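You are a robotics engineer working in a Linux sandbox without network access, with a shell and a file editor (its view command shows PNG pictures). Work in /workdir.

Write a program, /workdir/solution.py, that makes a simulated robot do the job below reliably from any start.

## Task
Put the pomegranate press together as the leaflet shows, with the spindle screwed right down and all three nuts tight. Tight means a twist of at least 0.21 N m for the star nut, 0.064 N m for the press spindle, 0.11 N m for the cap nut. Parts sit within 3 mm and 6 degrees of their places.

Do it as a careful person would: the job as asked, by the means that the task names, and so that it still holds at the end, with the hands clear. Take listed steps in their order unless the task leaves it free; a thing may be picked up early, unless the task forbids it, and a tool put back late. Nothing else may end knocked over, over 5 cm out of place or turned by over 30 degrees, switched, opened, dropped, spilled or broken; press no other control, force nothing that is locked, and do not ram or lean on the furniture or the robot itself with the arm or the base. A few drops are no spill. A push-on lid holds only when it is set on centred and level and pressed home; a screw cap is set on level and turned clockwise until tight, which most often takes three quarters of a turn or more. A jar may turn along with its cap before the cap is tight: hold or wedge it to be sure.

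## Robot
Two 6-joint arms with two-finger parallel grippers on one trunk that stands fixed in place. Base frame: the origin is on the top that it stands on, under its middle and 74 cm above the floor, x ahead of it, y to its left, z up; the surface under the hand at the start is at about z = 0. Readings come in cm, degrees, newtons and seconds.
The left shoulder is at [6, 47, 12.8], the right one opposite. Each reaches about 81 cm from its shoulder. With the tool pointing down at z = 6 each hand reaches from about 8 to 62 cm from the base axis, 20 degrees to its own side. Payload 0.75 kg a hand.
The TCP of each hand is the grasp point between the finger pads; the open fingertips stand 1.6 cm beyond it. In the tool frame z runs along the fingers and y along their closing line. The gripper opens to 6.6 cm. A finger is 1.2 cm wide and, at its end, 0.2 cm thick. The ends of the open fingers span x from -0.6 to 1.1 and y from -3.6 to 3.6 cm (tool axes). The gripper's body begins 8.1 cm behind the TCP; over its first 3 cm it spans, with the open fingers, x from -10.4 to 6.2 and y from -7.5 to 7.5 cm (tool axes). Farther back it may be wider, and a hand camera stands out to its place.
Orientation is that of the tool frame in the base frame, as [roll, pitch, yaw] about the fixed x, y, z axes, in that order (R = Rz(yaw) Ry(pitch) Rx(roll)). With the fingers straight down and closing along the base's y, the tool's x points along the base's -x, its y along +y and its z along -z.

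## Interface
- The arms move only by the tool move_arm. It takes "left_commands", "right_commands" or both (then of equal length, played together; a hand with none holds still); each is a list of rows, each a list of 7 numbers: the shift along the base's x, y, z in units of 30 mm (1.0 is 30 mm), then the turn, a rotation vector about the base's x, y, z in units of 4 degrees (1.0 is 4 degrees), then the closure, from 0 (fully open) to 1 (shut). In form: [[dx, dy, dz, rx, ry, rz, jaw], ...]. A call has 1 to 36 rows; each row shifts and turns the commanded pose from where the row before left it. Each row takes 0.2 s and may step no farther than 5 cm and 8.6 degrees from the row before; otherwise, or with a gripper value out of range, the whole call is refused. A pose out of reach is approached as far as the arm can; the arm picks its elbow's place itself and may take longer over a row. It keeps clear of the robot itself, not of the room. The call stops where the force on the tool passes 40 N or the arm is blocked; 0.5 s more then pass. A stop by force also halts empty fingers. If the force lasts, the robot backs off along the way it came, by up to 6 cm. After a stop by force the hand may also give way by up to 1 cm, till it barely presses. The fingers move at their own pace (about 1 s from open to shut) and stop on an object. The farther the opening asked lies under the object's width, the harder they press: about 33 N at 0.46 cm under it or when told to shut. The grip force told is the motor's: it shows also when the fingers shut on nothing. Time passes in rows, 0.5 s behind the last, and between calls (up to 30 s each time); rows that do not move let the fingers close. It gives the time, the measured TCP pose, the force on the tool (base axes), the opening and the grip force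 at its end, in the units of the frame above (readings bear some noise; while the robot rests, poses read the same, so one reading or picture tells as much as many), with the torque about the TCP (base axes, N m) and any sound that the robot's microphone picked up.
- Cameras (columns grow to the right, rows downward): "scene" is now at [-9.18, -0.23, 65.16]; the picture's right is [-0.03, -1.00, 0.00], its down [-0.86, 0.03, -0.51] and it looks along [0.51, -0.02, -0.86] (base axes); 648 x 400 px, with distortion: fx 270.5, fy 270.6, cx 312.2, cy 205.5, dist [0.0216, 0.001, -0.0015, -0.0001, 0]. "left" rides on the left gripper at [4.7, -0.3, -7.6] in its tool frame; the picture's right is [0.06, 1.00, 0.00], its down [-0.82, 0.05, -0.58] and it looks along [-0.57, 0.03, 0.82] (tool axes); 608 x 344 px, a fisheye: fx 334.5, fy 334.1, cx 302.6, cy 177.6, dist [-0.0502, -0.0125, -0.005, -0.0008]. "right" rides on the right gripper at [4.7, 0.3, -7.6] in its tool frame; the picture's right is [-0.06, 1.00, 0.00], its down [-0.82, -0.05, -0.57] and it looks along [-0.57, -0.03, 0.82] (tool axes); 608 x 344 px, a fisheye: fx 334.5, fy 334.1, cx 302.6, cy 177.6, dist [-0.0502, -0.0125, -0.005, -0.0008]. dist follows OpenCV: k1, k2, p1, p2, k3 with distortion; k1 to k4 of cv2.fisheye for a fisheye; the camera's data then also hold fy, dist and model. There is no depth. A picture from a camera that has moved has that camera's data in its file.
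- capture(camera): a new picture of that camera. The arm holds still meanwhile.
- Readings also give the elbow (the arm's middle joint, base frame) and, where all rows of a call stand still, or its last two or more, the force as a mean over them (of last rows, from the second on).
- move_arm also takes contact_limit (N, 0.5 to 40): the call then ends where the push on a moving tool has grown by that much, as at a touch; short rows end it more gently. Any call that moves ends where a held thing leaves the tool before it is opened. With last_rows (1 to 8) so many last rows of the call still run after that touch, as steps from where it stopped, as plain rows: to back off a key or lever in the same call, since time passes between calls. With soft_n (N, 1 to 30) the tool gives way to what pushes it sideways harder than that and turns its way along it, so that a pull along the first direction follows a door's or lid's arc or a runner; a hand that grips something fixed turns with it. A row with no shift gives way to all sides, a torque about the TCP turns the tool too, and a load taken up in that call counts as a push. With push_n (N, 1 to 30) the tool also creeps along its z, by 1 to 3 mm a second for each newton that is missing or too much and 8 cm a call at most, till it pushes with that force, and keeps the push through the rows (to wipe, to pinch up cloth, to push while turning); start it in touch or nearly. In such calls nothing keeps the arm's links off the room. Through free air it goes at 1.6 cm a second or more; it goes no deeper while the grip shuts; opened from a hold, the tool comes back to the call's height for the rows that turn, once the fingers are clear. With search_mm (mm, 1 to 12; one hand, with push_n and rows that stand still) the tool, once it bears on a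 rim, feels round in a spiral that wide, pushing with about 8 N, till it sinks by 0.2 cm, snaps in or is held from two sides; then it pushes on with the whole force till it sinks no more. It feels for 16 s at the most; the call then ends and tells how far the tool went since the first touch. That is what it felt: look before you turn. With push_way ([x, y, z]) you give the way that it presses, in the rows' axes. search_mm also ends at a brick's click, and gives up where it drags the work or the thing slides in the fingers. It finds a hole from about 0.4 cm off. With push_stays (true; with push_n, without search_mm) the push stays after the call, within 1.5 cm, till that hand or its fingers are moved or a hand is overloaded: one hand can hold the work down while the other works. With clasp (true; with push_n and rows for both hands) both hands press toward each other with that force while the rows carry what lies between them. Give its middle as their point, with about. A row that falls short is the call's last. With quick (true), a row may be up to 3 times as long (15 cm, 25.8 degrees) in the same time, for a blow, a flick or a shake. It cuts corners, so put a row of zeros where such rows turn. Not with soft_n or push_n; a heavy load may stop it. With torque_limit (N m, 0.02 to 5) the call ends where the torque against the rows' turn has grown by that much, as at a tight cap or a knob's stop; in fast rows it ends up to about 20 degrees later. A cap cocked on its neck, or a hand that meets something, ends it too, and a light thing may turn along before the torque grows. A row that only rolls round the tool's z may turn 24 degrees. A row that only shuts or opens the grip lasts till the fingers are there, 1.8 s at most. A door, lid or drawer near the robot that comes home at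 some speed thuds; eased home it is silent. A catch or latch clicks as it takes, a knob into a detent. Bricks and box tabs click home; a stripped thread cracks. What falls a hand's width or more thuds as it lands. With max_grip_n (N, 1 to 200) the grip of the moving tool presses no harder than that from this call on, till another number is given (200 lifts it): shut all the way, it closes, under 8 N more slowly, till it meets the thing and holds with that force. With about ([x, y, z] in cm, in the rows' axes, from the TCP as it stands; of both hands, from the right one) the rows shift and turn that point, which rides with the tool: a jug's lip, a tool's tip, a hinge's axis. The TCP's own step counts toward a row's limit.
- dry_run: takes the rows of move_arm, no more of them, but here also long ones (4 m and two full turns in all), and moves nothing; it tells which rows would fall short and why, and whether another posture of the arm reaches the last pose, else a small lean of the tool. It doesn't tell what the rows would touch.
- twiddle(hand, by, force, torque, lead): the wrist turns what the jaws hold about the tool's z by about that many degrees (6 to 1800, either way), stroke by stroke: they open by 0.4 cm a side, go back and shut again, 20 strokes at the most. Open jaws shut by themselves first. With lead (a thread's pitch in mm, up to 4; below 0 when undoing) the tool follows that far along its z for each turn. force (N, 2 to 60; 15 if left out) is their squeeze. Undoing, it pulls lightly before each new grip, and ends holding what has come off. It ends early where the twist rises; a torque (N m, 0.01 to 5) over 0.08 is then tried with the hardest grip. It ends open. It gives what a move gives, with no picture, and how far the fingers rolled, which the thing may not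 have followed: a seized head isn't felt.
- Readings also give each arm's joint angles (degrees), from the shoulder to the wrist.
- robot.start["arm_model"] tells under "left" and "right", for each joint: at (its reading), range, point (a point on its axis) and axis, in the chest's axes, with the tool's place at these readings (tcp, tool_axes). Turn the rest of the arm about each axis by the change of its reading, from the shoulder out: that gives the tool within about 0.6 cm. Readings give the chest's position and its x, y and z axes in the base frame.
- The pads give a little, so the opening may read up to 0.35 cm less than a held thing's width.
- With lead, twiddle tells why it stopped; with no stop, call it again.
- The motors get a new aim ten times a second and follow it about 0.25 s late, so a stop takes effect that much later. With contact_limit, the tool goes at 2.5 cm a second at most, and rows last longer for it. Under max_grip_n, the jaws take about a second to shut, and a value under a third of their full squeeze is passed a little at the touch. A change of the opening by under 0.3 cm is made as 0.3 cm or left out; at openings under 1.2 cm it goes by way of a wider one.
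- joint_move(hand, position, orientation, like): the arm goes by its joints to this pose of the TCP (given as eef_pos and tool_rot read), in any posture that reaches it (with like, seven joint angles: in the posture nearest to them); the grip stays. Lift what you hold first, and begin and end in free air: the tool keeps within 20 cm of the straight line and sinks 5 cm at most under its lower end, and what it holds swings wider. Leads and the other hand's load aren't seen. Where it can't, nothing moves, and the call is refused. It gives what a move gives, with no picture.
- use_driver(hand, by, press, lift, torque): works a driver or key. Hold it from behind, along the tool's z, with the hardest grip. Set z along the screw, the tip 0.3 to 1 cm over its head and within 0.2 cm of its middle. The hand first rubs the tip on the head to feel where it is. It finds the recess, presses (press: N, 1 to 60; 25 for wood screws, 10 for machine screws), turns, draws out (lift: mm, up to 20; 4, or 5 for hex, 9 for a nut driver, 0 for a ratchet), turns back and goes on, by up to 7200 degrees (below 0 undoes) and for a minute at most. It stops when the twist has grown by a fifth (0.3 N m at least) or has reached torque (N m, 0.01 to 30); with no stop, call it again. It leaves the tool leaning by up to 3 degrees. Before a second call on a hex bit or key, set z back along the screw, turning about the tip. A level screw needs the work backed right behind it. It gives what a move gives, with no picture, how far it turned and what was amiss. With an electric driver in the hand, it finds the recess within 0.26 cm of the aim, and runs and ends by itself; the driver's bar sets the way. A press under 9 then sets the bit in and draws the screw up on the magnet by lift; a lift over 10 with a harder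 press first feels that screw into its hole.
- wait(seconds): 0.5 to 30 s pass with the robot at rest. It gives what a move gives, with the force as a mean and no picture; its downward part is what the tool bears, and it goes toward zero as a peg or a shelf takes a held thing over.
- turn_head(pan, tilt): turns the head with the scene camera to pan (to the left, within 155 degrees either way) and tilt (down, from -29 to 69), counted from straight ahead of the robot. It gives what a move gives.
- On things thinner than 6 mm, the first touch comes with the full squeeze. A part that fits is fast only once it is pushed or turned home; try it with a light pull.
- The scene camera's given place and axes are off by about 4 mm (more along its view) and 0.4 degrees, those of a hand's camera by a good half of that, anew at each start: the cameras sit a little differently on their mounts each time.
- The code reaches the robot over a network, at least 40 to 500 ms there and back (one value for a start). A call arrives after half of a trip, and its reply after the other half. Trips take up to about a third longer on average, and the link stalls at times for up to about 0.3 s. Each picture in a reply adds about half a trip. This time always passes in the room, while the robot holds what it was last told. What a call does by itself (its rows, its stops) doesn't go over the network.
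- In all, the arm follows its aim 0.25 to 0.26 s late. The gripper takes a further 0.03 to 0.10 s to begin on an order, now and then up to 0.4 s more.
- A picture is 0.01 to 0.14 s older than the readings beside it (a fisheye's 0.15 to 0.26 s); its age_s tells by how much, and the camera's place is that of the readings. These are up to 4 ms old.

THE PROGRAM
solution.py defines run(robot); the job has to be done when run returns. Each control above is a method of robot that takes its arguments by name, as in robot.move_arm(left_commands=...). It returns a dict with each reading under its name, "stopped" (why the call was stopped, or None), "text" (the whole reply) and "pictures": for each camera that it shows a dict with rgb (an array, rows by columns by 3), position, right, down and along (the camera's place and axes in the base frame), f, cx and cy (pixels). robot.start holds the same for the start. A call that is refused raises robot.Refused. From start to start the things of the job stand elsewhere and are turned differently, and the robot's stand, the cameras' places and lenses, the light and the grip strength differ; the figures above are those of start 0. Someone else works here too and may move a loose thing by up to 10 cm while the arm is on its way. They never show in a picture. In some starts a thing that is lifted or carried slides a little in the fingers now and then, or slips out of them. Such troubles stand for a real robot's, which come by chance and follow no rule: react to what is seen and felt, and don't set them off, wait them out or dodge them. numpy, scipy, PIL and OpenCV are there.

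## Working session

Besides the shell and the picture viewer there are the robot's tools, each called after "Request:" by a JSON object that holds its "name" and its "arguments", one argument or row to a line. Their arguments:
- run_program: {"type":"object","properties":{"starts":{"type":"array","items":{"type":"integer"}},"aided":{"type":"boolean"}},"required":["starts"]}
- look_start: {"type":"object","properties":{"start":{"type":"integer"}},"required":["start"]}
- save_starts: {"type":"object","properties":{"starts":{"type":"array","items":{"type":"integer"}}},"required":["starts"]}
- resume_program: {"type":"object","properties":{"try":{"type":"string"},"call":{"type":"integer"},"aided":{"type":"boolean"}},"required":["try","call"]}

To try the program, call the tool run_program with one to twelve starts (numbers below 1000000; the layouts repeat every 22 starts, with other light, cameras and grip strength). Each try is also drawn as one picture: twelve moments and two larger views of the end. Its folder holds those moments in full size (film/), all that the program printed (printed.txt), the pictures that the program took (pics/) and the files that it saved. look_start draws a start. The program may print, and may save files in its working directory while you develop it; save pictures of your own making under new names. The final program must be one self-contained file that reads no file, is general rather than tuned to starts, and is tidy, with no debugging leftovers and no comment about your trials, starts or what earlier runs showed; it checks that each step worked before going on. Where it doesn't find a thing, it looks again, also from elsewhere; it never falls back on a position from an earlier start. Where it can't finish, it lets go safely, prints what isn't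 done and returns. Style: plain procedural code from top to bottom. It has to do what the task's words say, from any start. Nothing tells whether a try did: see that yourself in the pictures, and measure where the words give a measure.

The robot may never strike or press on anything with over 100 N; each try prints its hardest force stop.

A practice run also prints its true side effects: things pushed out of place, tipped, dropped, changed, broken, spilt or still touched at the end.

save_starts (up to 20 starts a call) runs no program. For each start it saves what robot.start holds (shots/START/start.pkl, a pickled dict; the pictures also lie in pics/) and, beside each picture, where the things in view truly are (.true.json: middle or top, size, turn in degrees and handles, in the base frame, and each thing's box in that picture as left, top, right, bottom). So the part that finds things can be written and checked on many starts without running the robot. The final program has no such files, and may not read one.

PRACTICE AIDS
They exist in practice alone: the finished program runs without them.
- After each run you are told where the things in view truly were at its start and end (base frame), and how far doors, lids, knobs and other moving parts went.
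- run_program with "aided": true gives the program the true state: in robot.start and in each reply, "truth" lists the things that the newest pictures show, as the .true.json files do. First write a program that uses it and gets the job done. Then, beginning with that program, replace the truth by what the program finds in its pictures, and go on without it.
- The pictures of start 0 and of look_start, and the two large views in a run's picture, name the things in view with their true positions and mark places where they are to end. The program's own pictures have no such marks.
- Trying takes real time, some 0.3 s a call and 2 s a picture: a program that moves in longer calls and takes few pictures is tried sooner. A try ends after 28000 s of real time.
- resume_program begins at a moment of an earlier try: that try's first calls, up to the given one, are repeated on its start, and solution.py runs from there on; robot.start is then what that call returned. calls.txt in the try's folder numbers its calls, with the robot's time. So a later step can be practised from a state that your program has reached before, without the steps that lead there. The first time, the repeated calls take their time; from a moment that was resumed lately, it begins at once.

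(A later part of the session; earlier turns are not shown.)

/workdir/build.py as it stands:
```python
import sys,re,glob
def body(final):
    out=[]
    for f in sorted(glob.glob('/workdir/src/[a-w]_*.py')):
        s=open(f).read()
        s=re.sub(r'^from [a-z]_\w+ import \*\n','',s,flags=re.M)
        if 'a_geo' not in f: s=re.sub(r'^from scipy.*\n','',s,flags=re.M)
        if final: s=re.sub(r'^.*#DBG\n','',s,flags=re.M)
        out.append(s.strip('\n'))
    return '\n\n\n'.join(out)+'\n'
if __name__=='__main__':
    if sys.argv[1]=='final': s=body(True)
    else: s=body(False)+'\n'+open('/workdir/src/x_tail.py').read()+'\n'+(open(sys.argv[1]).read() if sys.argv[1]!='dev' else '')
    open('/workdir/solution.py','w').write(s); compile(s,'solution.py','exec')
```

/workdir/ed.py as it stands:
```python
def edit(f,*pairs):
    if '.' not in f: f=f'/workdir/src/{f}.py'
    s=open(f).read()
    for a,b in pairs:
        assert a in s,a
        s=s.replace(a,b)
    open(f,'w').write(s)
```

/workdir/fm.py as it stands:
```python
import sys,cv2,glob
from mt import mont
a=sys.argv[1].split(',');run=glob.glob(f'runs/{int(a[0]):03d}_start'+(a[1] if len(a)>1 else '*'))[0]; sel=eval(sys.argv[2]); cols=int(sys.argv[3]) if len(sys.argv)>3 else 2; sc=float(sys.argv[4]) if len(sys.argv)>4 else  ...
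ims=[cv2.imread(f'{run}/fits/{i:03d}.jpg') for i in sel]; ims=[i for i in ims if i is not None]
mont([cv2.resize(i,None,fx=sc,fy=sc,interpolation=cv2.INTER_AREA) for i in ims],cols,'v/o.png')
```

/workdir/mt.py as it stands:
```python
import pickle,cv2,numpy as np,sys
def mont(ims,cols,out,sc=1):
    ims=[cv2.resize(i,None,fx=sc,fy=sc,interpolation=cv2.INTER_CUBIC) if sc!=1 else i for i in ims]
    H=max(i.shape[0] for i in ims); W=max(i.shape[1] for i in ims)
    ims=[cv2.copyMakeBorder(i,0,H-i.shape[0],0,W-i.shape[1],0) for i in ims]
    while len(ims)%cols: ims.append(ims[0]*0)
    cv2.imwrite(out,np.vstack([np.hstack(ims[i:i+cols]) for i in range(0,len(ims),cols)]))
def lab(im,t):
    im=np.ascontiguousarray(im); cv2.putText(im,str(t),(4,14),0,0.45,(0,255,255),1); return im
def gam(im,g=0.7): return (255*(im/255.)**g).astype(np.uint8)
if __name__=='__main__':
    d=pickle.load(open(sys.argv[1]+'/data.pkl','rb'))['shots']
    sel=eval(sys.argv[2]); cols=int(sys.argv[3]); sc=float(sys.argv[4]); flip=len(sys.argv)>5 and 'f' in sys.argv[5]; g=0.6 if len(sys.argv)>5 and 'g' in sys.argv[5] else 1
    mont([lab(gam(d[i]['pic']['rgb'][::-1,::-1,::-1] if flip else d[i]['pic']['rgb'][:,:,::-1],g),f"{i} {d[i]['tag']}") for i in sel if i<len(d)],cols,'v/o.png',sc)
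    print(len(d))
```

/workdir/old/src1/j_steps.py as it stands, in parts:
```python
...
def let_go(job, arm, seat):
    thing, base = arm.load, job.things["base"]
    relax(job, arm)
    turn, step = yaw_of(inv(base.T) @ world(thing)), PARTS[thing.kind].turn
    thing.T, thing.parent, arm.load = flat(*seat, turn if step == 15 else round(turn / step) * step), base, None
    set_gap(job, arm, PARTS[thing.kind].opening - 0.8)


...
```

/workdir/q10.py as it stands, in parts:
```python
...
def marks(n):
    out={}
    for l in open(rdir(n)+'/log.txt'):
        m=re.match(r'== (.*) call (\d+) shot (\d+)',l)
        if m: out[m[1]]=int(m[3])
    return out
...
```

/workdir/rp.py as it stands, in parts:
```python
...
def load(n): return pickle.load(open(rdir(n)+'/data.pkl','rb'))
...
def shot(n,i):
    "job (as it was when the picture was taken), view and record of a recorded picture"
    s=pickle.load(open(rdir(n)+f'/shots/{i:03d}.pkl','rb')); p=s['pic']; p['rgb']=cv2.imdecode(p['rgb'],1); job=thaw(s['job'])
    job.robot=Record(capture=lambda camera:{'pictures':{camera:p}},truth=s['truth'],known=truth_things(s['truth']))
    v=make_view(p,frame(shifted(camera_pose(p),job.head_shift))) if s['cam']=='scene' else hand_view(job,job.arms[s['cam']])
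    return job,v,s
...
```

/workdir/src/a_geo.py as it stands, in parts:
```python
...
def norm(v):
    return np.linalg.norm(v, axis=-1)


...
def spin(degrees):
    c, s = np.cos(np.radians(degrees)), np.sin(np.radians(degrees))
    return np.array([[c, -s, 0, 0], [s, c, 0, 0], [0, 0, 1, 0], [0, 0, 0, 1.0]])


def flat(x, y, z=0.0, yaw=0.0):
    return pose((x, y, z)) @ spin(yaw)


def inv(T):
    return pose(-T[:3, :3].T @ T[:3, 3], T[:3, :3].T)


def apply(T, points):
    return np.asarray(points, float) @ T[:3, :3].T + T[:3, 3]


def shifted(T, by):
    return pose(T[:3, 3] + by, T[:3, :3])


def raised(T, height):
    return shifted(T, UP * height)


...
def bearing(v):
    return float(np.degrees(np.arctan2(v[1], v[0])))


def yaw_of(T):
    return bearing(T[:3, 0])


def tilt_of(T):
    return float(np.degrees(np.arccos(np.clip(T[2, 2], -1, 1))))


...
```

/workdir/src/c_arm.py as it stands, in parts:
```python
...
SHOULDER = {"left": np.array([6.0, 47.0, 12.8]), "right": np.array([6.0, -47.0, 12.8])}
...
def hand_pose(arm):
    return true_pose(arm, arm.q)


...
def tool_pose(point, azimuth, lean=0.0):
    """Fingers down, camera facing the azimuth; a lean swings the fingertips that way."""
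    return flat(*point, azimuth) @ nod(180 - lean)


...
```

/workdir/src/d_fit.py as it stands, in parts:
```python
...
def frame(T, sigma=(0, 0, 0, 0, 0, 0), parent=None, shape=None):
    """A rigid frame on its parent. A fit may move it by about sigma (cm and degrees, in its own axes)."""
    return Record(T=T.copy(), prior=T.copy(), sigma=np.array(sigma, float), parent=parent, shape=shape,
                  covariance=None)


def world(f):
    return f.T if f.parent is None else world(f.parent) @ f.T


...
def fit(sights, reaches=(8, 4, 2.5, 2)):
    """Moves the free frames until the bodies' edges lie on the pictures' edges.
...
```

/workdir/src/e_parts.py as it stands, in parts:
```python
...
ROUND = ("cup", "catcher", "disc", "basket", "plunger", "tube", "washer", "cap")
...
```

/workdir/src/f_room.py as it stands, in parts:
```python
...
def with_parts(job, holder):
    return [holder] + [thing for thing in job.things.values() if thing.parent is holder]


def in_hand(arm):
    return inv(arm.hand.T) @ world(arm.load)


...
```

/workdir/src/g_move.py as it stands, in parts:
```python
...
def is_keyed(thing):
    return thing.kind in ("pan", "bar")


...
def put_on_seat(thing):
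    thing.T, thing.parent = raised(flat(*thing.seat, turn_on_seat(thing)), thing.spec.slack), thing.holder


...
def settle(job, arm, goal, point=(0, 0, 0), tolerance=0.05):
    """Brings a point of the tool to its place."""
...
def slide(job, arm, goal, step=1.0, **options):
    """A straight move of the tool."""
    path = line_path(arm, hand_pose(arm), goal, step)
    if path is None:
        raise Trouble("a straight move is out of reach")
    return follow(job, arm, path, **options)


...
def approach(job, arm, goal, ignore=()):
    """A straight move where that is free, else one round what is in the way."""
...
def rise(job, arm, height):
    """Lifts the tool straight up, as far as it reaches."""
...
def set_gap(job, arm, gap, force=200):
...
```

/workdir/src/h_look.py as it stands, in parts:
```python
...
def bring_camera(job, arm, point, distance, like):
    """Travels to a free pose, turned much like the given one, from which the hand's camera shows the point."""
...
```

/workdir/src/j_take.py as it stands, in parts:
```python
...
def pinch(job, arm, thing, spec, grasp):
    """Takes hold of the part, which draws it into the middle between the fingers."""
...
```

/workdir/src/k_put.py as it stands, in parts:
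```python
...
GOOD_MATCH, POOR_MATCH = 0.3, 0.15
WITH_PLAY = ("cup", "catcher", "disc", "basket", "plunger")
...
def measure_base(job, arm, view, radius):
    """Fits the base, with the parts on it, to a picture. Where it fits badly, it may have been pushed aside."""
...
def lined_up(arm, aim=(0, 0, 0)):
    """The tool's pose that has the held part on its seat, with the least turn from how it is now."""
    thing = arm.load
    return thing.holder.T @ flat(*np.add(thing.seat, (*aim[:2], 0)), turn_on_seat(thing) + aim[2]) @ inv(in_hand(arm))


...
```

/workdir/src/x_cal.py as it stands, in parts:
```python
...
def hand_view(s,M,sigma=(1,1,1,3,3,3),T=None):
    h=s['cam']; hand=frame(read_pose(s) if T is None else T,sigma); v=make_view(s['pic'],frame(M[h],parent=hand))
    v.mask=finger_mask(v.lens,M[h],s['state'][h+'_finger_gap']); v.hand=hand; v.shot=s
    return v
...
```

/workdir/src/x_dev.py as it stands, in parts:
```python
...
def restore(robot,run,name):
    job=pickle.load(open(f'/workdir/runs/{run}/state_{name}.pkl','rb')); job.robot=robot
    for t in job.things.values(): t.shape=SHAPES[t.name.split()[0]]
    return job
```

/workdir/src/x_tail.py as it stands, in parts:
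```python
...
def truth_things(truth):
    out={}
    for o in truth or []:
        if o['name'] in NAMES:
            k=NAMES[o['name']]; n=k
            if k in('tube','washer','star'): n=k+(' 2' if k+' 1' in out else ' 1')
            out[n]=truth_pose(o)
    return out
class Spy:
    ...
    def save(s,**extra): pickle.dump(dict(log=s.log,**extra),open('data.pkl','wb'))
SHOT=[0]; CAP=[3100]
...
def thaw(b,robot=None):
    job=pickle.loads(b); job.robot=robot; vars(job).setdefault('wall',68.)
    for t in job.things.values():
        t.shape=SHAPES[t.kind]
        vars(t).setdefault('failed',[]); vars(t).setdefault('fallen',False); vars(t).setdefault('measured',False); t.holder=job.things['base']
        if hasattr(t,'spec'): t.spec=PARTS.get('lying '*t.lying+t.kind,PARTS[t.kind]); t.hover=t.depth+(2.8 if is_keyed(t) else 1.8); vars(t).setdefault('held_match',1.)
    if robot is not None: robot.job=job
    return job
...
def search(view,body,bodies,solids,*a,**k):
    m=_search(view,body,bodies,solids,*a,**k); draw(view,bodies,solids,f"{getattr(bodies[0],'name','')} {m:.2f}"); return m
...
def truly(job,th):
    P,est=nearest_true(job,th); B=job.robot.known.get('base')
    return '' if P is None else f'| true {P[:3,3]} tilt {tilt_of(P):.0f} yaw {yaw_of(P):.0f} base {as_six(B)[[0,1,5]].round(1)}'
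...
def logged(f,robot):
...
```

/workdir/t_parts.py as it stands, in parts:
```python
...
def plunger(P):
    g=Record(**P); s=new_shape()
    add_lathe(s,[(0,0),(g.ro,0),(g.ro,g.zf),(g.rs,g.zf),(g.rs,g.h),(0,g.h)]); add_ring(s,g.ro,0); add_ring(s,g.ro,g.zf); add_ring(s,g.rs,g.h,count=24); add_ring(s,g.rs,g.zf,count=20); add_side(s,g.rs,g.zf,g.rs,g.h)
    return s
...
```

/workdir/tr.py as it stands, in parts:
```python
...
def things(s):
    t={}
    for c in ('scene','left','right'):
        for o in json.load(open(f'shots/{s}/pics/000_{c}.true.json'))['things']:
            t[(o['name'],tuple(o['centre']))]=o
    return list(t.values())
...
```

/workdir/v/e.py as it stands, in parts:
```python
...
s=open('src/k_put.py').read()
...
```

```bash
cd /workdir && grep -n "def debug_truth" -A16 src/x_tail.py; cat > q41.py <<'EOF'
import re,glob,sys,numpy as np
np.set_printoptions(precision=2,suppress=True,linewidth=200)
def vec(s): return np.array(list(map(float,s.split())))
k=sys.argv[1]; prev={'plunger':'basket','basket':'disc','catcher':'cup','disc':'pan','cup':'ready'}[k]
R=[]
for d in sorted(glob.glob(sys.argv[2] if len(sys.argv)>2 else 'runs/03[02478]_*')):
    L=open(d+'/log.txt').read()
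    m=re.search(f'== {prev} (.*?)== {k}',L,re.S)
    if not m: continue
    m=re.findall(r'down \S+ \S+ \S+ \[([^\]]*)\][^\n]*\n\s+held [^\n]*\n\s+est-true \(mid\) \[([^\]]*)\][^\n]*\n\s+centred \[([^\]]*)\] \[([^\]]*)\]\n\s+seated [^\[]*\[([^\]]*)\] \| true \[([^\]]*)\][^\n]*base \[([^\]]*)\]',m[1])
    if not m: continue
    miss,et,c,sh,seen,true,base=map(vec,m[-1]); a=np.radians(base[2]); Rb=np.array([[np.cos(a),np.sin(a)],[-np.sin(a),np.cos(a)]])
    t=true[:2]-((0,-8.4) if k in('cup','catcher') else (0,0))
    R.append([*t,*(-Rb@(miss+sh)),*(-et[:2]),*seen,*(-Rb@c[:2]),*(Rb.T@t),c[2]])
R=np.array(R); print(len(R),'rms final',np.sqrt((R[:,:2]**2).mean()),'before',np.sqrt((R[:,2:4]**2).mean()),'est err',np.sqrt((R[:,4:6]**2).mean()),'seen',np.sqrt((R[:,6:8]**2).mean()),'left',np.sqrt((R[:,8:10]**2).mean()),'world mean',R[:,10:12].mean(0),R[:,10:12].std(0),'height',R[:,12].mean())
y=R[:,:2].ravel()
for cols in ([1,2],[1],[3],[1,3],[1,2,3]):
    X=np.c_[tuple(R[:,2*c:2*c+2].ravel() for c in cols)]; b=np.linalg.lstsq(X,y,rcond=None)[0]; print(cols,b,np.sqrt(((y-X@b)**2).mean()))
EOF
for k in plunger basket catcher disc; do echo $k; python q41.py $k; done
```

```text
78:def debug_truth(job,arm):
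79-    th=arm.load; P,est=nearest_true(job,th)
80-    if P is not None:
81-        mid=(0,0,th.shape.corners[:,2].max()/2)
82-        print('  est-true (mid)',apply(est,mid)-apply(P,mid),'tilt',round(tilt_of(est),1),round(tilt_of(P),1),'yaw',round(wrap(yaw_of(est)-yaw_of(P),180),1) if is_keyed(th) else '')
83-_new_job=new_job; _run=run
84-def new_job(robot):
85-    job=_new_job(robot)
86-    if isinstance(robot,Spy): robot.job=job
87-    return job
88-def logged(f,robot):
89-    "runs f with prints going to log.txt; only a digest is printed"
90-    import io,contextlib,traceback
91-    robot=Spy(robot)
92-    with open('log.txt','w',buffering=1) as out, contextlib.redirect_stdout(out):
93-        try: f(robot)
94-        except Exception: print('CRASH',traceback.format_exc()[-900:])
plunger
58 rms final 0.1367321822219349 before 0.11724568957594105 est err 0.09055385138137417 seen 0.06475417707203035 left 0.03946845095376376 world mean [-0.    0.02] [0.13 0.14] height -0.4131034482758621
[1, 2] [0.01 1.05] 0.0987196509784449
[1] [-0.06] 0.13655668878695407
[3] [1.58] 0.09045436561268798
[1, 3] [-0.08  1.59] 0.0899529211601043
[1, 2, 3] [-0.03  0.74  1.23] 0.06481506099921033
basket
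58 rms final 0.1083735557514235 before 0.09312116689635032 est err 0.08463410089604992 seen 0.06327280834499184 left 0.03563464025645407 world mean [0.01 0.04] [0.1  0.11] height -0.33724137931034476
[1, 2] [-0.14  0.96] 0.06839465631669087
[1] [-0.25] 0.10582297893979616
[3] [1.35] 0.06689584039117284
[1, 3] [-0.06  1.33] 0.0666615624182662
[1, 2, 3] [-0.04  0.66  0.94] 0.04445389108208254
catcher
59 rms final 0.08885333563934034 before 0.08001588825277987 est err 0.09201142154599752 seen 0.13197971081873386 left 0.026933691332855943 world mean [0.   0.01] [0.09 0.09] height -0.09559322033898307
[1, 2] [0.  0.5] 0.07583604001850301
[1] [-0.04] 0.0888090390563932
[3] [0.35] 0.07580772255191699
[1, 3] [0.02 0.35] 0.07578601673069295
[1, 2, 3] [0.04 0.4  0.28] 0.06673592645987922
disc
58 rms final 0.09464543634370151 before 0.08443524349954577 est err 0.08370720728661385 seen 0.050309387620588474 left 0.048733971724044825 world mean [0.01 0.02] [0.1  0.09] height -0.28258620689655173
[1, 2] [-0.1   0.84] 0.060136024658226324
[1] [-0.32] 0.09077621939532199
[3] [1.38] 0.06422608746088107
[1, 3] [0.02 1.4 ] 0.06420532635472047
[1, 2, 3] [0.07 0.62 0.95] 0.045134815561825824
```

```bash
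cd /workdir && cat > q42.py <<'EOF'
exec(open('rp.py').read())
import io,contextlib,os,time
def draw(*a): pass
k=sys.argv[1]; R=[]
def variants(job,arm,view,thing):
    out=[]
    thing.parent=None
    others=[o for o in with_parts(job,thing.holder) if o is not thing]
    if measure_base(job,arm,view,0.4)<POOR_MATCH: return None
    B=thing.holder.T
    for sg in ((0.1,0.1,0.4,1,1,0),(0.2,0.2,0.01,0.05,0.05,0),(0.2,0.2,0.05,0.3,0.3,0)):
        body=frame(flat(*thing.seat),parent=thing.holder,shape=thing.shape); body.sigma=np.array(sg); body.name='x'
        m=search(view,body,[body],others,0.4,(0,)); out+=[*(body.T[:2,3]-thing.seat[:2])]
    # joint fit with pan as reference
    base=thing.holder
    for focus in (None,apply(B,(*thing.seat[:2],8))):
        base.T=base.prior=B; base.sigma=np.array([.3,.3,.12,.25,.25,.5]); view.focus=None
        parts=[frame(p.T,(*[0.15 if p.kind in WITH_PLAY else 0.04]*2,0.02,0,0,0.5*is_keyed(p)),base,p.shape) for p in others[1:]]
        body=frame(flat(*thing.seat),(0.2,0.2,0.02,0,0,0),base,thing.shape); body.T=shifted(body.T,(*out[2:4],0))
        view.focus=focus
        fit([(view,[base]+parts+[body],[])],(3,2,2,1.5)); out+=[*(body.T[:2,3]-thing.seat[:2])]
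    return out
for d in sorted(glob.glob('runs/03[02478]_*')):
    run=(int(d[5:8]),int(d.split('start')[1])); L=open(d+'/log.txt').read(); marks={m[0]:int(m[1]) for m in re.findall(r'== (.*?) call \d+ shot (\d+)',L)}
    if k not in marks: continue
    for i in range(marks[k],marks[k]-5,-1):
        s=pickle.load(open(d+f'/shots/{i-1:03d}.pkl','rb'))
        if thaw(s['job']).arms['right'].load is not None: break
    with contextlib.redirect_stdout(io.StringIO()):
        job,v,s=shot(run,i); arm=job.arms['right']; th=job.things[k]; o=variants(job,arm,v,th)
    T=truth_things(s['truth'])
    if o is None or k not in T or 'base' not in T: continue
    R.append([*((inv(T['base'])@T[k])[:2,3]-th.seat[:2]),*o])
R=np.array(R); y=R[:,:2].ravel(); print(k,len(R),'rms',y.std())
for c in range(1,R.shape[1]//2):
    x=R[:,2*c:2*c+2].ravel(); b=x@y/(x@x); print(c,'rms seen %.3f diff %.3f gain %.2f resid %.3f'%(x.std(),(x-y).std(),b,(y-b*x).std()),(R[:,2*c:2*c+2]-R[:,:2]).mean(0))
np.save(f'v/seen_{k}.npy',R)
EOF
export OMP_NUM_THREADS=1; (python q42.py plunger > v/p1.txt 2>&1 & python q42.py basket > v/p2.txt 2>&1; wait; cat v/p1.txt v/p2.txt); grep -n "def truth_things" -A22 src/x_tail.py
```

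```text
plunger 58 rms 0.1366427647459701
1 rms seen 0.065 diff 0.097 gain 1.56 resid 0.089 [0.02 0.01]
2 rms seen 0.118 diff 0.081 gain 0.93 resid 0.081 [0.01 0.  ]
3 rms seen 0.112 diff 0.079 gain 1.00 resid 0.079 [0.01 0.  ]
4 rms seen 0.117 diff 0.084 gain 0.92 resid 0.084 [0.01 0.01]
5 rms seen 0.114 diff 0.090 gain 0.90 resid 0.090 [0.01 0.01]
basket 58 rms 0.10777287319284036
1 rms seen 0.063 diff 0.070 gain 1.34 resid 0.067 [0.01 0.01]
2 rms seen 0.063 diff 0.070 gain 1.32 resid 0.067 [0.02 0.01]
3 rms seen 0.064 diff 0.070 gain 1.32 resid 0.066 [0.01 0.01]
4 rms seen 0.062 diff 0.072 gain 1.33 resid 0.070 [0.01 0.01]
5 rms seen 0.060 diff 0.075 gain 1.32 resid 0.073 [0.01 0.01]
8:def truth_things(truth):
9-    out={}
10-    for o in truth or []:
11-        if o['name'] in NAMES:
12-            k=NAMES[o['name']]; n=k
13-            if k in('tube','washer','star'): n=k+(' 2' if k+' 1' in out else ' 1')
14-            out[n]=truth_pose(o)
15-    return out
16-class Spy:
17-    "records calls and pictures"
18-    def __init__(s,robot): s.r=robot; s.start=robot.start; s.Refused=robot.Refused; s.log=[]; s.n=0; s.last=robot.start; s.truth=robot.start.get('truth'); s.known=truth_things(s.truth); s.job=None; os.makedirs('shots',exist_ok=True)
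19-    def __getattr__(s,name):
20-        def call(**kw):
21-            if s.last.get('time',0)>CAP[0]: raise SystemError('dev time cap')
22-            r=getattr(s.r,name)(**kw)
23-            if 'time' in r and 'left_eef_pos' in r: s.last=r
24-            for c,p in (r.get('pictures') or {}).items():
25-                s.truth=r.get('truth'); s.known.update(truth_things(s.truth)); p=dict(p); p['rgb']=cv2.imencode('.jpg',p['rgb'],[1,97,cv2.IMWRITE_JPEG_SAMPLING_FACTOR,0x111111])[1]
26-                pickle.dump(dict(cam=c,pic=p,truth=r.get('truth'),call=len(s.log)+1,job=frozen(s.job),state={k:v for k,v in s.last.items() if k not in('pictures','text','truth')}),open(f'shots/{s.n:03d}.pkl','wb')); s.n+=1; SHOT[0]=s.n-1
27-            s.log.append((name,kw,{k:v for k,v in r.items() if k not in('pictures','truth')}))
28-            extra=[l for l in r.get('text','').split('\n') if any(w in l for w in ('sound','heard','thud','crack','click'))] if name!='capture' else []
29-            if (r.get('stopped') and 'torque_limit' not in kw) or extra: print('  !!',len(s.log),name,r.get('stopped'),extra)
30-            return r
```

```bash
cd /workdir && cat > q43.py <<'EOF'
exec(open('rp.py').read())
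k=sys.argv[1]; R=[]; S=np.load(f'v/seen_{k}.npy') if k in('plunger','basket') else None; j=0
for d in sorted(glob.glob('runs/03[02478]_*')):
    run=(int(d[5:8]),int(d.split('start')[1])); L=open(d+'/log.txt').read(); marks={m[0]:int(m[1]) for m in re.findall(r'== (.*?) call \d+ shot (\d+)',L)}
    if k not in marks: continue
    for i in range(marks[k],marks[k]-5,-1):
        s=pickle.load(open(d+f'/shots/{i-1:03d}.pkl','rb'))
        if thaw(s['job']).arms['right'].load is not None: break
    s1=pickle.load(open(d+f'/shots/{i:03d}.pkl','rb')); T=truth_things(s1['truth']); T0=truth_things(s['truth'])
    if k not in T or 'base' not in T: continue
    job=thaw(s['job']); H=inv(job.things['base'].T)@job.arms['right'].hand.T; A=spin(-bearing(H[:3,0]))[:2,:2]; seat=job.things[k].seat[:2]
    t=(inv(T['base'])@T[k])[:2,3]-seat
    et=re.search(r'est-true \(mid\) \[([^\]]*)\][^\n]*\n\s+centred[^\n]*\n\s+seated[^\n]*\n== '+k,L)
    e=np.array(list(map(float,et[1].split())))[:2] if et else np.zeros(2)*np.nan
    seen=S[j,6:8] if S is not None else t; j+=1
    R.append([*(A@t),*(A@e),*(A@(t+e)),*(A@(seen-t)),tilt_of(H)-180])
R=np.array(R); print(k,len(R),'cols: final, est-true, final+est, seen-true; in tool x,y'); print('mean',np.nanmean(R,0)); print('std ',np.nanstd(R,0))
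EOF
for k in plunger basket disc catcher cup; do python q43.py $k; done
```

```text
plunger 58 cols: final, est-true, final+est, seen-true; in tool x,y
mean [ 0.03  0.02  0.01 -0.01  0.04  0.02  0.03 -0.01 -9.16]
std  [ 0.13  0.13  0.1   0.08  0.09  0.1   0.09  0.06 12.8 ]
basket 58 cols: final, est-true, final+est, seen-true; in tool x,y
mean [-0.01 -0.01  0.02 -0.03  0.01 -0.04  0.01 -0.   -3.28]
std  [0.12 0.09 0.09 0.07 0.07 0.06 0.08 0.06 7.52]
disc 58 cols: final, est-true, final+est, seen-true; in tool x,y
mean [-0.05  0.02  0.07 -0.01  0.02  0.01  0.    0.   -0.76]
std  [0.07 0.1  0.06 0.08 0.06 0.06 0.   0.   1.58]
catcher 59 cols: final, est-true, final+est, seen-true; in tool x,y
mean [-0.03  0.    0.03  0.    0.01  0.01  0.    0.   -3.48]
std  [0.08 0.09 0.1  0.08 0.1  0.09 0.   0.   9.54]
cup 59 cols: final, est-true, final+est, seen-true; in tool x,y
mean [-0.02  0.    0.09 -0.    0.07  0.    0.    0.   -2.84]
std  [0.07 0.06 0.08 0.06 0.09 0.07 0.   0.   7.11]
```

```bash
cd /workdir && cat e11.py; sed -n 31,77p src/x_tail.py; sed -n 94,97p src/x_tail.py; grep -n "== " runs/038_start234/log.txt | head -8; cat src/h_look.py | sed -n 1,70p
```

```text
def exp(robot):
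    early=robot.start['time']<600
    job=restore(robot,*(('034_start216','t162') if early else ('034_start201','t560')))
    if early: job.things['pan'].fallen=True
    keep_trying(job,free_hands); look_round(job)
    for name in (['pan'] if early else ['star 1','star 2']):
        if not keep_trying(job,fit_part,job.things[name]): break
        mark(job,name)
    keep_trying(job,free_hands)
def run(robot): logged(exp,robot)
        return call
    def save(s,**extra): pickle.dump(dict(log=s.log,**extra),open('data.pkl','wb'))
SHOT=[0]; CAP=[3100]
def debug_trouble(job,th=None):
    if th is None: return
    B=job.robot.known.get('base'); n=len(job.robot.log); open(f'state_t{n}.pkl','wb').write(frozen(job))
    print('  ? call',n,'shot',SHOT[0],'t',job.reply.get('time'),'est',world(th)[:3,3],[(P[:3,3].round(1).tolist(),round(tilt_of(P))) for m,P in job.robot.known.items() if m.split()[0]==th.kind])
def frozen(job):
    if job is None: return None
    r,rep=job.robot,job.reply; job.robot=None; job.reply={k:v for k,v in rep.items() if k not in('pictures','truth')}
    for t in job.things.values(): t.shape=None
    b=pickle.dumps(job); job.robot,job.reply=r,rep
    for t in job.things.values(): t.shape=SHAPES[t.kind]
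    return b
def thaw(b,robot=None):
    job=pickle.loads(b); job.robot=robot; vars(job).setdefault('wall',68.)
    for t in job.things.values():
        t.shape=SHAPES[t.kind]
        vars(t).setdefault('failed',[]); vars(t).setdefault('fallen',False); vars(t).setdefault('measured',False); t.holder=job.things['base']
        if hasattr(t,'spec'): t.spec=PARTS.get('lying '*t.lying+t.kind,PARTS[t.kind]); t.hover=t.depth+(2.8 if is_keyed(t) else 1.8); vars(t).setdefault('held_match',1.)
    if robot is not None: robot.job=job
    return job
def mark(job,name):
    open(f'state_{name}.pkl','wb').write(frozen(job)); print(f'== {name} call {len(job.robot.log)} shot {SHOT[0]} t={job.reply.get("time")}',flush=True)
def restore(robot,run,name): return thaw(open(f'/workdir/runs/{run}/state_{name}.pkl','rb').read(),robot)

_search=search
def draw(view,bodies,solids,tag):
    if not view.lens.fisheye: return
    im=cv2.resize((255*(view.rgb[:,:,::-1]/255.)**.75).astype(np.uint8),None,fx=1.5,fy=1.5,interpolation=cv2.INTER_CUBIC) if not hasattr(view,'im') else view.im
    for b in bodies:
        e=visible_edges(view,b,list(bodies)+list(solids))
        if not len(e.index): continue
        find_edges(e,2); w=edge_errors(e,1.0)[2]
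        for p,ww in zip(e.pixels,w): cv2.circle(im,tuple(np.round(((p+.5)*1.5-.5)*16).astype(int)),16,(0,255,0) if ww>.15 else (255,0,255),-1,cv2.LINE_AA,4)
    if not hasattr(view,'im'): view.no=SHOT[0]; view.tag=''
    view.im=im; view.tag+=tag+' '; o=im[::-1,::-1].copy(); cv2.putText(o,f'{view.no} {view.tag}',(4,16),0,.6,(0,255,255),1)
    os.makedirs('fits',exist_ok=True); cv2.imwrite(f'fits/{view.no:03d}.jpg',o,[1,85])
def search(view,body,bodies,solids,*a,**k):
    m=_search(view,body,bodies,solids,*a,**k); draw(view,bodies,solids,f"{getattr(bodies[0],'name','')} {m:.2f}"); return m
def nearest_true(job,th):
    T=truth_things(job.robot.truth); B=job.robot.known.get('base'); est=inv(job.things['base'].T)@world(th)
    c=[inv(B)@P for n,P in T.items() if n.split()[0]==th.kind and B is not None]
    return (min(c,key=lambda P:norm(P[:3,3]-est[:3,3])) if c else None),est
def truly(job,th):
    P,est=nearest_true(job,th); B=job.robot.known.get('base')
    return '' if P is None else f'| true {P[:3,3]} tilt {tilt_of(P):.0f} yaw {yaw_of(P):.0f} base {as_six(B)[[0,1,5]].round(1)}'
        except Exception: print('CRASH',traceback.format_exc()[-900:])
    robot.save(); L=open('log.txt').read().split('\n'); last=[l for l in L if l.startswith('==')][-1:]
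    print(last,[l[:70] for l in L if l.startswith(('Trouble','CRASH','Not','The'))][:8])
def run(robot): logged(_run,robot)
9:== ready call 45 shot 15 t=131.7
25:== cup call 71 shot 22 t=187.8
42:== catcher call 94 shot 29 t=237.8
77:== pan call 180 shot 51 t=445.6
94:== disc call 212 shot 58 t=511.6
111:== basket call 246 shot 65 t=586.6
130:== plunger call 283 shot 72 t=662.1
152:== tube 1 call 321 shot 78 t=749.2
from g_move import *
from scipy.optimize import least_squares
# ---------------------------------------------------------------- measuring with the hand cameras

FINGER_OUTLINE = np.array([(-3.3, 0.88, -7.2), (-0.1, 0, 1.66), (0.9, 0, 1.7), (0.85, 0.25, 1.62), (1.76, 2.15, -2.85),
                           (2.54, 2.0, -4.29), (2.54, 2.6, -4.29), (3.2, 3.0, -5.6), (2.0, 5.0, -8.1), (0, 3, -9.5)])


def finger_shape(sign):
    shape = new_shape()
    for a, b, count in (((1.0, -0.009, 1.699), (-0.133, -0.02, 1.686), 6), ((-0.133, -0.02, 1.686), (-2.572, 0.661, -5), 24),
                        ((0.881, 0.323, 1.5), (1.682, 2.027, -2.5), 20), ((2.559, 1.6, -4.332), (2.559, 2.2, -4.332), 4)):
        add_line(shape, np.multiply(a, (1, sign, 1)), np.multiply(b, (1, sign, 1)), count)
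    return shape


def finger_mask(lens, mount, gap):
    mask = np.zeros(lens.size[::-1], np.uint8)
    outline = np.linspace(FINGER_OUTLINE, np.roll(FINGER_OUTLINE, -1, 0), 8, endpoint=False, axis=1).reshape(-1, 3)
    for sign in (-1, 1):
        pixels = project(lens, apply(inv(mount), (outline + (0, gap / 2, 0)) * (1, sign, 1)))
        cv2.fillPoly(mask, [np.round(pixels * 8).astype(np.int32)], 1, shift=3)
    return cv2.dilate(mask, np.ones((5, 5), np.uint8)).astype(np.float32)


def hand_view(job, arm):
    picture = job.robot.capture(camera=arm.side)["pictures"][arm.side]
    view = make_view(picture, frame(hand_pose(arm) @ arm.mount))
    view.mask = finger_mask(view.lens, arm.mount, arm.gap)
    return view


def looking_at(arm, point, distance, azimuth, lean=0.0, bank=0.0):
    """The tool pose that shows the point between the fingers."""
    T = tool_pose((0, 0, 0), azimuth, lean) @ pose(R=rot((bank, 0, 0)))
    return shifted(T, point - apply(T @ arm.mount, (0, 0, distance)))


def bring_camera(job, arm, point, distance, like):
    """Travels to a free pose, turned much like the given one, from which the hand's camera shows the point."""
    room, across = surroundings(job, arm), unit(np.cross(point - SHOULDER[arm.side], UP))
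    changes = itertools.product((0, -30, 30, -70, 70, -120, 120, 180), (0, 12, -12, 25, -25, 40), (0, 3, 7, 12))
    for turn, lean, farther in sorted(changes, key=lambda change: np.abs(change) @ (0.1, 0.25, 0.7)):
        T = pose(R=rot(across * lean)) @ spin(turn) @ like
        T = shifted(T, point - apply(T @ arm.mount, (0, -1.5, distance + farther)))
        if within_limits(motor_angles(arm, T), 2) and tilt_of(T @ arm.mount) > 115 and clearance(room, T, 2) > 2 and plan(arm, room, T):
            return travel(job, arm, T)
    raise Trouble("the camera can't be brought over a place")


def calibrate_mount(job, arm):
    """Finds where the camera really sits from the edges of the fingers at several openings."""
    camera = frame(arm.mount, (0.2, 0.2, 0.3, 0.17, 0.17, 0.17))
    sights = []
    for gap in (3.0, 4.8, FULL_GAP):
        set_gap(job, arm, gap)
        relax(job, arm)
        view = make_view(job.robot.capture(camera=arm.side)["pictures"][arm.side], camera)
        sights.append((view, [frame(pose((0, sign * arm.gap / 2, 0)), shape=finger_shape(sign)) for sign in (-1, 1)], []))
    fit(sights, (25, 14, 8, 4, 2))
    arm.mount = camera.T


def shift_scores(view, edges, reach):
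    """For each shift of the edges in the picture, how well they then lie on edges that run the same way."""
    if not hasattr(view, "slopes"):
        clear = 1 if view.mask is None else 1 - view.mask[..., None]
        soft = 10 * view.light ** (0.5 / GAMMA)
        view.slopes = [cv2.Sobel(soft, -1, dx, 1 - dx) / 8 * clear for dx in (1, 0)]
    gx, gy = (cv2.copyMakeBorder(g, *[reach] * 4, cv2.BORDER_CONSTANT) for g in view.slopes)
```

```bash
cd /workdir && cat > v/e.py <<'EOF'
from ed import edit
edit('k_put',
('''def put_on(job, arm):
''','''def let_go(job, arm):
    thing, arm.load = arm.load, None
    put_on_seat(thing)
    set_gap(job, arm, min(thing.spec.opening, thing.spec.width + 1.4))
    rise(job, arm, 3)


def centre_plunger(job, arm, plunger, grasp):
    """The plunger has the basket's play and its own. Where it has come to rest off the middle, it is moved there."""
    for _ in range(3):
        match, T = measure_seated(job, arm, plunger, (0,), (0.2, 0.2, 0.05, 0.3, 0.3))
        if match < SEATED_MATCH or norm(T[:2, 3]) < 0.15:
            break
        plunger.T = flat(*T[:2, 3], plunger.seat[2], yaw_of(plunger.T))
        slide(job, arm, world(plunger) @ grasp, 0.5)
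        settle(job, arm, world(plunger) @ grasp, plunger.spec.pinch)
        pinch(job, arm, plunger, plunger.spec, grasp)
        settle(job, arm, raised(lined_up(arm), 0.1), in_hand(arm)[:3, 3], 0.04)
        let_go(job, arm)


def put_on(job, arm):
'''),
('''    put_on_seat(thing)
    arm.load = None
    set_gap(job, arm, min(thing.spec.opening, thing.spec.width + 1.4))
    rise(job, arm, 3)


def shows''','''    grasp = inv(in_hand(arm))
    let_go(job, arm)
    if thing.kind == "plunger":
        centre_plunger(job, arm, thing, grasp)


def shows'''),
('def measure_seated(job, arm, thing):','def measure_seated(job, arm, thing, heights=(0, 0.6, 1.2), leeway=(0.1, 0.1, 0.4, 1, 1)):'),
('for height in (0, 0.6, 1.2):','for height in heights:'),
('np.array([0.1, 0.1, 0.4, 1, 1, 0 if thing.kind in ROUND else 10])','np.array([*leeway, 0 if thing.kind in ROUND else 10])'),
('GOOD_MATCH, POOR_MATCH = 0.3, 0.15','GOOD_MATCH, SEATED_MATCH, POOR_MATCH = 0.3, 0.23, 0.15'),
('in_place and match > 0.23','in_place and match > SEATED_MATCH'))
EOF
PYTHONPATH=/workdir python v/e.py; cat > e12.py <<'EOF'
def exp(robot):
    job=restore(robot,'038_start234','plunger'); arm=job.arms['right']; pl=job.things['plunger']
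    grasp=inv(world(pl))@raised(hand_pose(arm),-3.35); rng=np.random.default_rng(0)
    for n in range(18):
        match,T=measure_seated(job,arm,pl,(0,),(0.2,0.2,0.05,0.3,0.3))
        pl.T=flat(*T[:2,3],pl.seat[2],yaw_of(pl.T))
        slide(job,arm,world(pl)@grasp,0.5); settle(job,arm,world(pl)@grasp,pl.spec.pinch)
        pinch(job,arm,pl,pl.spec,grasp)
        h=(0.1,0.4,0.0)[n%3]; aim=(0,0,0) if n%2==0 else (*rng.normal(0,.13,2),0)
        settle(job,arm,raised(lined_up(arm,aim),h),in_hand(arm)[:3,3],0.04)
        print('CYCLE',n,h,np.array(aim),miss(arm,lined_up(arm,aim),in_hand(arm)[:3,3]),'calls',len(robot.log))
        hand_view(job,arm); print('   held',SHOT[0],truly(job,pl))
        arm.load=None; put_on_seat(pl); set_gap(job,arm,3.0)
        hand_view(job,arm); print('   open',SHOT[0],truly(job,pl))
        rise(job,arm,3)
    measure_seated(job,arm,pl,(0,),(0.2,0.2,0.05,0.3,0.3))
def run(robot): logged(exp,robot)
EOF
python build.py e12.py
```

```text
(no output)
```

Request:
{"name": "resume_program", "arguments": {
  "try": "038_start234",
  "call": 283,
  "aided": true
}}

```text
start 234: the program ran to its end; ended at 1036 s after 245 calls; force stops 0; side effects: none; picture: runs/039_start234/film.png
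truly, at the start (base frame, cm): press base middle [29.3, -16.6, 9.5], turned -95.0 degrees; juice cup middle [59.5, -45.9, 2.0], turned 108.0 degrees; seed catcher middle [16.8, -32.3, 1.0], turned 19.0 degrees; juice pan middle [41.8, 6.8, 0.8], turned 68.0 degrees; drain disc middle [14.4, -9.8, 0.6], turned -43.0 degrees; press basket middle [26.3, 2.6, 2.8], turned -103.0 degrees; press plunger middle [25.7, 17.9, 2.9], turned 34.0 degrees; spacer tube middle [46.4, -29.5, 5.3], turned -90.0 degrees; spacer tube middle [46.4, -34.5, 5.3], turned -90.0 degrees; crossbar middle [30.0, -36.2, 0.9], turned -76.0 degrees; washer middle [46.4, -45.3, 1.7], turned -90.0 degrees; hand grip middle [20.6, -46.7, 0.6], turned -101.0 degrees; star nut middle [45.7, -12.8, 0.9], turned -16.0 degrees; star nut middle [45.9, -23.8, 0.9], turned -144.0 degrees; press spindle middle [52.3, -35.4, 1.3], turned 46.0 degrees; cap nut middle [39.6, -41.2, 0.9], turned 50.0 degrees
truly, at the end (base frame, cm): press base middle [29.3, -16.6, 9.5], turned -95.0 degrees; juice cup middle [24.3, -16.2, 3.4], turned 174.0 degrees; seed catcher middle [24.4, -16.1, 4.7], turned 32.0 degrees; juice pan middle [31.1, -16.7, 7.0], turned -95.0 degrees; press basket middle [32.5, -16.8, 9.4], turned 43.0 degrees; press plunger middle [32.5, -16.8, 10.7], turned -50.0 degrees; spacer tube middle [46.4, -29.5, 5.3], turned -90.0 degrees; spacer tube middle [46.4, -34.5, 5.3], turned -90.0 degrees; crossbar middle [30.0, -36.2, 0.9], turned -76.0 degrees; washer middle [46.4, -45.3, 1.7], turned -90.0 degrees; washer middle [46.4, -49.9, 1.7], turned -90.0 degrees; hand grip middle [20.6, -46.7, 0.6], turned -101.0 degrees; star nut middle [45.7, -12.8, 0.9], turned -16.0 degrees; star nut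 middle [45.9, -23.8, 0.9], turned -144.0 degrees; press spindle middle [52.3, -35.4, 1.3], turned 46.0 degrees; cap nut middle [39.6, -41.2, 0.9], turned 50.0 degrees
[] []
```

```bash
cd /workdir; grep -v "gap" runs/039_start234/log.txt | sed 's/tilt.*//; s/calls.*//' | tr '\n' ' ' | sed 's/CYCLE/\nCYCLE/g; s/  */ /g; s/| true//g' | cut -c1-250; python fm.py 39,234 '[0,3,6]' 3 0.8
```

```text
 seated 0.25@-0.00 [-0.11 -0.1 ]  [-0.07 -0.29 7.8 ] 
CYCLE 0 0.1 [0 0 0] [-0.01 -0.02 -0.17 0.49 0.43 -0. ] held 1  [-0.12 -0.16 7.9 ] open 2  [-0.08 -0.19 7.8 ] seated 0.24@-0.00 [-0.03 -0.01]  [-0.08 -0.19 7.8 ] 
CYCLE 1 0.4 [ 0.02 -0.02 0. ] [ 0.01 0.01 -0.36 -0.19 0.43 0. ] held 4  [ 0.03 -0.29 8.1 ] open 5  [ 0.02 -0.19 7.8 ] seated 0.24@0.00 [-0.03 -0.07]  [ 0.02 -0.19 7.8 ] 
CYCLE 2 0.0 [0 0 0] [ 0.03 -0.01 -0.03 -0.05 0.21 -0. ] held 7  [ 0.02 -0.19 7.8 ] open 8  [ 0.02 -0.19 7.8 ] seated 0.21@0.01 [0.03 0.18]  [ 0.02 -0.19 7.8 ] 
CYCLE 3 0.1 [0.08 0.01 0. ] [-0.03 -0.01 -0.14 -0.04 -0.2 0. ] held 10  [ 0.13 -0.28 8. ] open 11  [ 0.03 -0.29 7.8 ] seated 0.25@-0.00 [ 0.04 -0.12]  [ 0.03 -0.29 7.8 ] 
CYCLE 4 0.4 [0 0 0] [ 0.03 -0.04 -0.42 -0.15 0.21 -0. ] held 13  [ 0.01 -0.09 8.2 ] open 14  [ 0.01 -0.09 7.8 ] seated 0.26@0.01 [-0.03 0.06]  [ 0.01 -0.09 7.8 ] 
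CYCLE 5 0.0 [-0.07 0.05 0. ] [ 0.04 0. -0.05 0.44 0.03 -0. ] held 16  [-0.12 -0.16 7.8 ] open 17  [-0.08 -0.19 7.8 ] seated 0.24@-0.00 [-0.08 0.01]  [-0.08 -0.19 7.8 ] 
CYCLE 6 0.1 [0 0 0] [ 0.13 -0.03 -0.03 0.12 0.19 -0. ] held 19  [ 0.02 -0.19 7.9 ] open 20  [ 0.02 -0.19 7.8 ] seated 0.23@-0.00 [ 0. -0.08]  [ 0.02 -0.19 7.8 ] 
CYCLE 7 0.4 [0.17 0.12 0. ] [ 0.04 -0.07 -0.4 0.07 -0.02 0. ] held 22  [0.1 0.02 8.2 ] open 23  [0.1 0.02 7.8 ] seated 0.25@0.01 [0.11 0.11]  [0.1 0.02 7.8 ] 
CYCLE 8 0.0 [0 0 0] [ 0.01 0.03 -0.01 0.1 0.09 -0. ] held 25  [ 0.01 -0.09 7.9 ] open 26  [ 0.01 -0.09 7.8 ] seated 0.23@0.03 [0.05 0.25]  [ 0.01 -0.09 7.8 ] 
CYCLE 9 0.1 [-0.09 -0.16 0. ] [-0.04 0.04 -0.11 0.22 0.28 -0. ] held 28  [-0.04 -0.31 7.9 ] open 29  [ 0.04 -0.39 7.8 ] seated 0.24@-0.01 [-0.02 -0.16]  [ 0.04 -0.39 7.8 ] 
CYCLE 10 0.4 [0 0 0] [-0. -0.02 -0.42 0.13 0.99 -0. ] held 31  [-0.02 -0.15 8.2 ] open 32  [ 0.02 -0.19 7.8 ] seated 0.23@0.02 [0.01 0.22]  [ 0.02 -0.19 7.8 ] 
CYCLE 11 0.0 [-0.08 0.01 0. ] [ 0.03 0.01 0.02 -0.35 -0.67 -0. ] held 34  [ 0.03 -0.29 7.8 ] open 35  [ 0.03 -0.29 7.8 ] seated 0.24@-0.01 [-0.03 -0.12]  [ 0.03 -0.29 7.8 ] 
CYCLE 12 0.1 [0 0 0] [-0.01 0.02 -0.06 0.04 0.3 -0. ] held 37  [ 0.03 -0.29 7.8 ] open 38  [ 0.03 -0.29 7.8 ] seated 0.24@-0.00 [ 0.03 -0.1 ]  [ 0.03 -0.29 7.8 ] 
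CYCLE 13 0.4 [-0.3 -0.03 0. ] [ 0.03 0.05 -0.35 -0.23 -0.39 -0. ] held 40  [-0.19 -0.1 8.2 ] open 41  [-0.19 -0.1 7.8 ] seated 0.27@0.01 [-0.12 0.06]  [-0.19 -0.1 7.8 ] 
CYCLE 14 0.0 [0 0 0] [ 0.02 -0.01 -0.07 0.31 -0.26 0. ] held 43  [-0.18 -0.2 7.8 ] open 44  [-0.18 -0.2 7.8 ] seated 0.23@-0.01 [ 0.04 -0.07]  [-0.18 -0.2 7.8 ] 
CYCLE 15 0.1 [-0.16 -0.1 0. ] [ 0.02 0.04 -0.05 -0.56 -0.21 0. ] held 46  [-0.32 -0.18 7.9 ] open 47  [-0.28 -0.21 7.8 ] seated 0.24@0.00 [-0.06 -0.01]  [-0.28 -0.21 7.8 ] 
CYCLE 16 0.4 [0 0 0] [-0. 0.04 -0.34 -0.53 -0.02 0. ] held 49  [-0.12 -0.16 8.1 ] open 50  [-0.08 -0.19 7.8 ] seated 0.23@0.00 [-0.08 -0.02]  [-0.08 -0.19 7.8 ] 
CYCLE 17 0.0 [-0.07 -0.04 0. ] [-0.04 0. -0.03 -0.17 0.03 0. ] held 52  [-0.08 -0.19 7.8 ] open 53  [-0.08 -0.19 7.8 ] seated 0.25@0.01 [-0.07 -0.01]  [-0.08 -0.19 7.8 ] 
```

View /workdir/v/o.png

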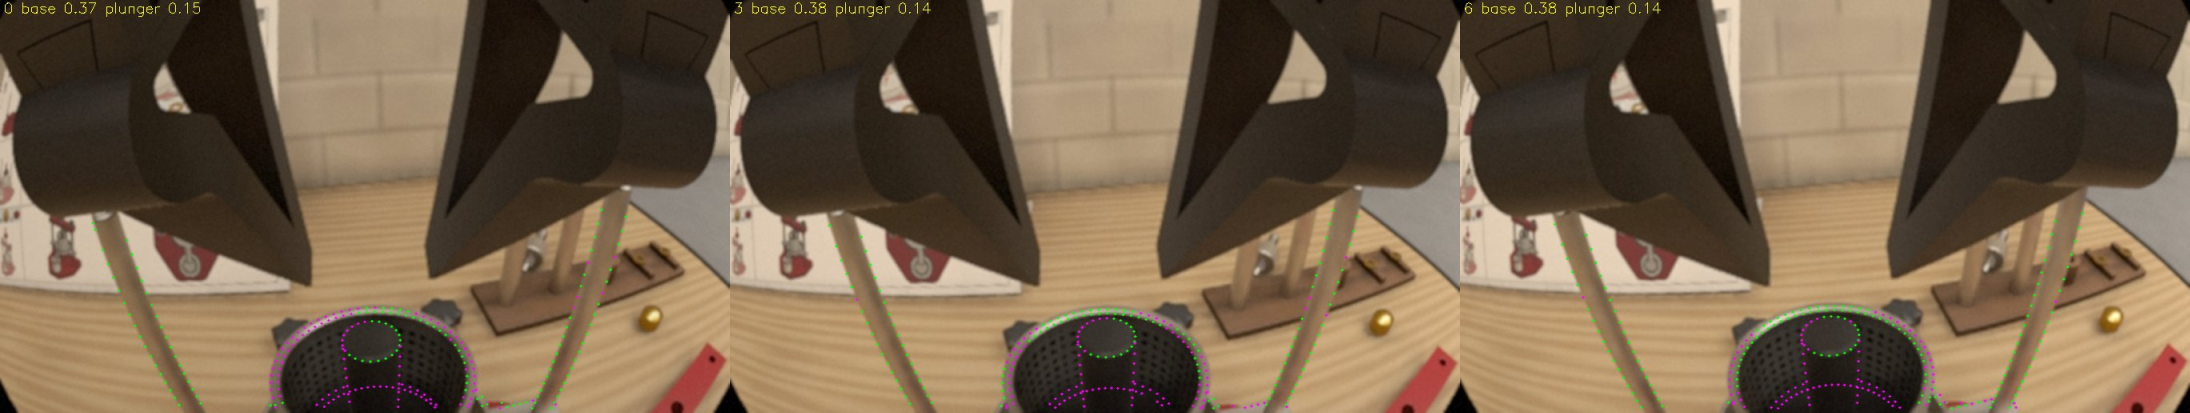

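```bash
cd /workdir && cat > e12.py <<'EOF'
def exp(robot):
    job=restore(robot,'038_start234','plunger'); arm=job.arms['right']; pl=job.things['plunger']
    T=raised(hand_pose(arm),-3.35); grasp=inv(world(pl))@T; rng=np.random.default_rng(0)
    def look(side=0,dist=15,lean=-30):
        top=apply(world(pl),(0,0,5.8))
        bring_camera(job,arm,top,dist,tool_pose(top,bearing(top-SHOULDER['right'])+side,lean))
        print('LOOK',side,dist,lean,round(tilt_of(hand_pose(arm)@arm.mount)),SHOT[0]+1)
        return measure_seated(job,arm,pl,(0,),(0.2,0.2,0.05,0.3,0.3))
    for side,dist,lean in ((0,15,-30),(90,15,-30),(-90,15,-30),(0,20,-30),(0,15,0),(90,15,0),(-90,15,0)):
        try: look(side,dist,lean)
        except Trouble as e: print(e)
    for n in range(7):
        match,S=look()
        off=job.things['base'].T[:3,:3]@(np.r_[S[:2,3],0]-(rng.normal(0,.15,3)*(1,1,0) if n%2 else 0))
        approach(job,arm,raised(T,3)); slide(job,arm,T,0.5); settle(job,arm,T,pl.spec.pinch,0.04)
        set_gap(job,arm,0,20); T=shifted(T,-off)
        settle(job,arm,raised(T,0.15),inv(grasp)[:3,3],0.04)
        print('CYCLE',n,off,miss(arm,T,inv(grasp)[:3,3]))
        set_gap(job,arm,3.0); rise(job,arm,3)
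    look()
def run(robot): logged(exp,robot)
EOF
python build.py e12.py
```

```text
(no output)
```

Request:
{"name": "resume_program", "arguments": {
  "try": "038_start234",
  "call": 283,
  "aided": true
}}

```text
start 234: the program ran to its end; ended at 932 s after 122 calls; force stops 0; side effects: none; picture: runs/040_start234/film.png
truly, at the start (base frame, cm): press base middle [29.3, -16.6, 9.5], turned -95.0 degrees; juice cup middle [59.5, -45.9, 2.0], turned 108.0 degrees; seed catcher middle [16.8, -32.3, 1.0], turned 19.0 degrees; juice pan middle [41.8, 6.8, 0.8], turned 68.0 degrees; drain disc middle [14.4, -9.8, 0.6], turned -43.0 degrees; press basket middle [26.3, 2.6, 2.8], turned -103.0 degrees; press plunger middle [25.7, 17.9, 2.9], turned 34.0 degrees; spacer tube middle [46.4, -29.5, 5.3], turned -90.0 degrees; spacer tube middle [46.4, -34.5, 5.3], turned -90.0 degrees; crossbar middle [30.0, -36.2, 0.9], turned -76.0 degrees; washer middle [46.4, -45.3, 1.7], turned -90.0 degrees; hand grip middle [20.6, -46.7, 0.6], turned -101.0 degrees; star nut middle [45.7, -12.8, 0.9], turned -16.0 degrees; star nut middle [45.9, -23.8, 0.9], turned -144.0 degrees; press spindle middle [52.3, -35.4, 1.3], turned 46.0 degrees; cap nut middle [39.6, -41.2, 0.9], turned 50.0 degrees
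truly, at the end (base frame, cm): press base middle [29.3, -16.6, 9.5], turned -95.0 degrees; juice cup middle [24.3, -16.2, 3.4], turned 174.0 degrees; seed catcher middle [24.4, -16.1, 4.7], turned 32.0 degrees; juice pan middle [31.1, -16.7, 7.0], turned -95.0 degrees; drain disc middle [32.7, -16.9, 7.2], turned -96.0 degrees; press basket middle [32.8, -16.8, 9.4], turned 44.0 degrees; press plunger middle [32.9, -16.9, 10.7], turned -50.0 degrees; spacer tube middle [46.4, -29.5, 5.3], turned -90.0 degrees; spacer tube middle [46.4, -34.5, 5.3], turned -90.0 degrees; crossbar middle [30.0, -36.2, 0.9], turned -76.0 degrees; washer middle [46.4, -45.3, 1.7], turned -90.0 degrees; washer middle [46.4, -49.9, 1.7], turned -90.0 degrees; hand grip middle [20.6, -46.7, 0.6], turned -101.0 degrees; star nut middle [45.7, -12.8, 0.9], turned -16.0 degrees; star nut middle [45.9, -23.8, 0.9], turned -144.0 degrees; press spindle middle [52.3, -35.4, 1.3], turned 46.0 degrees
[] []
```

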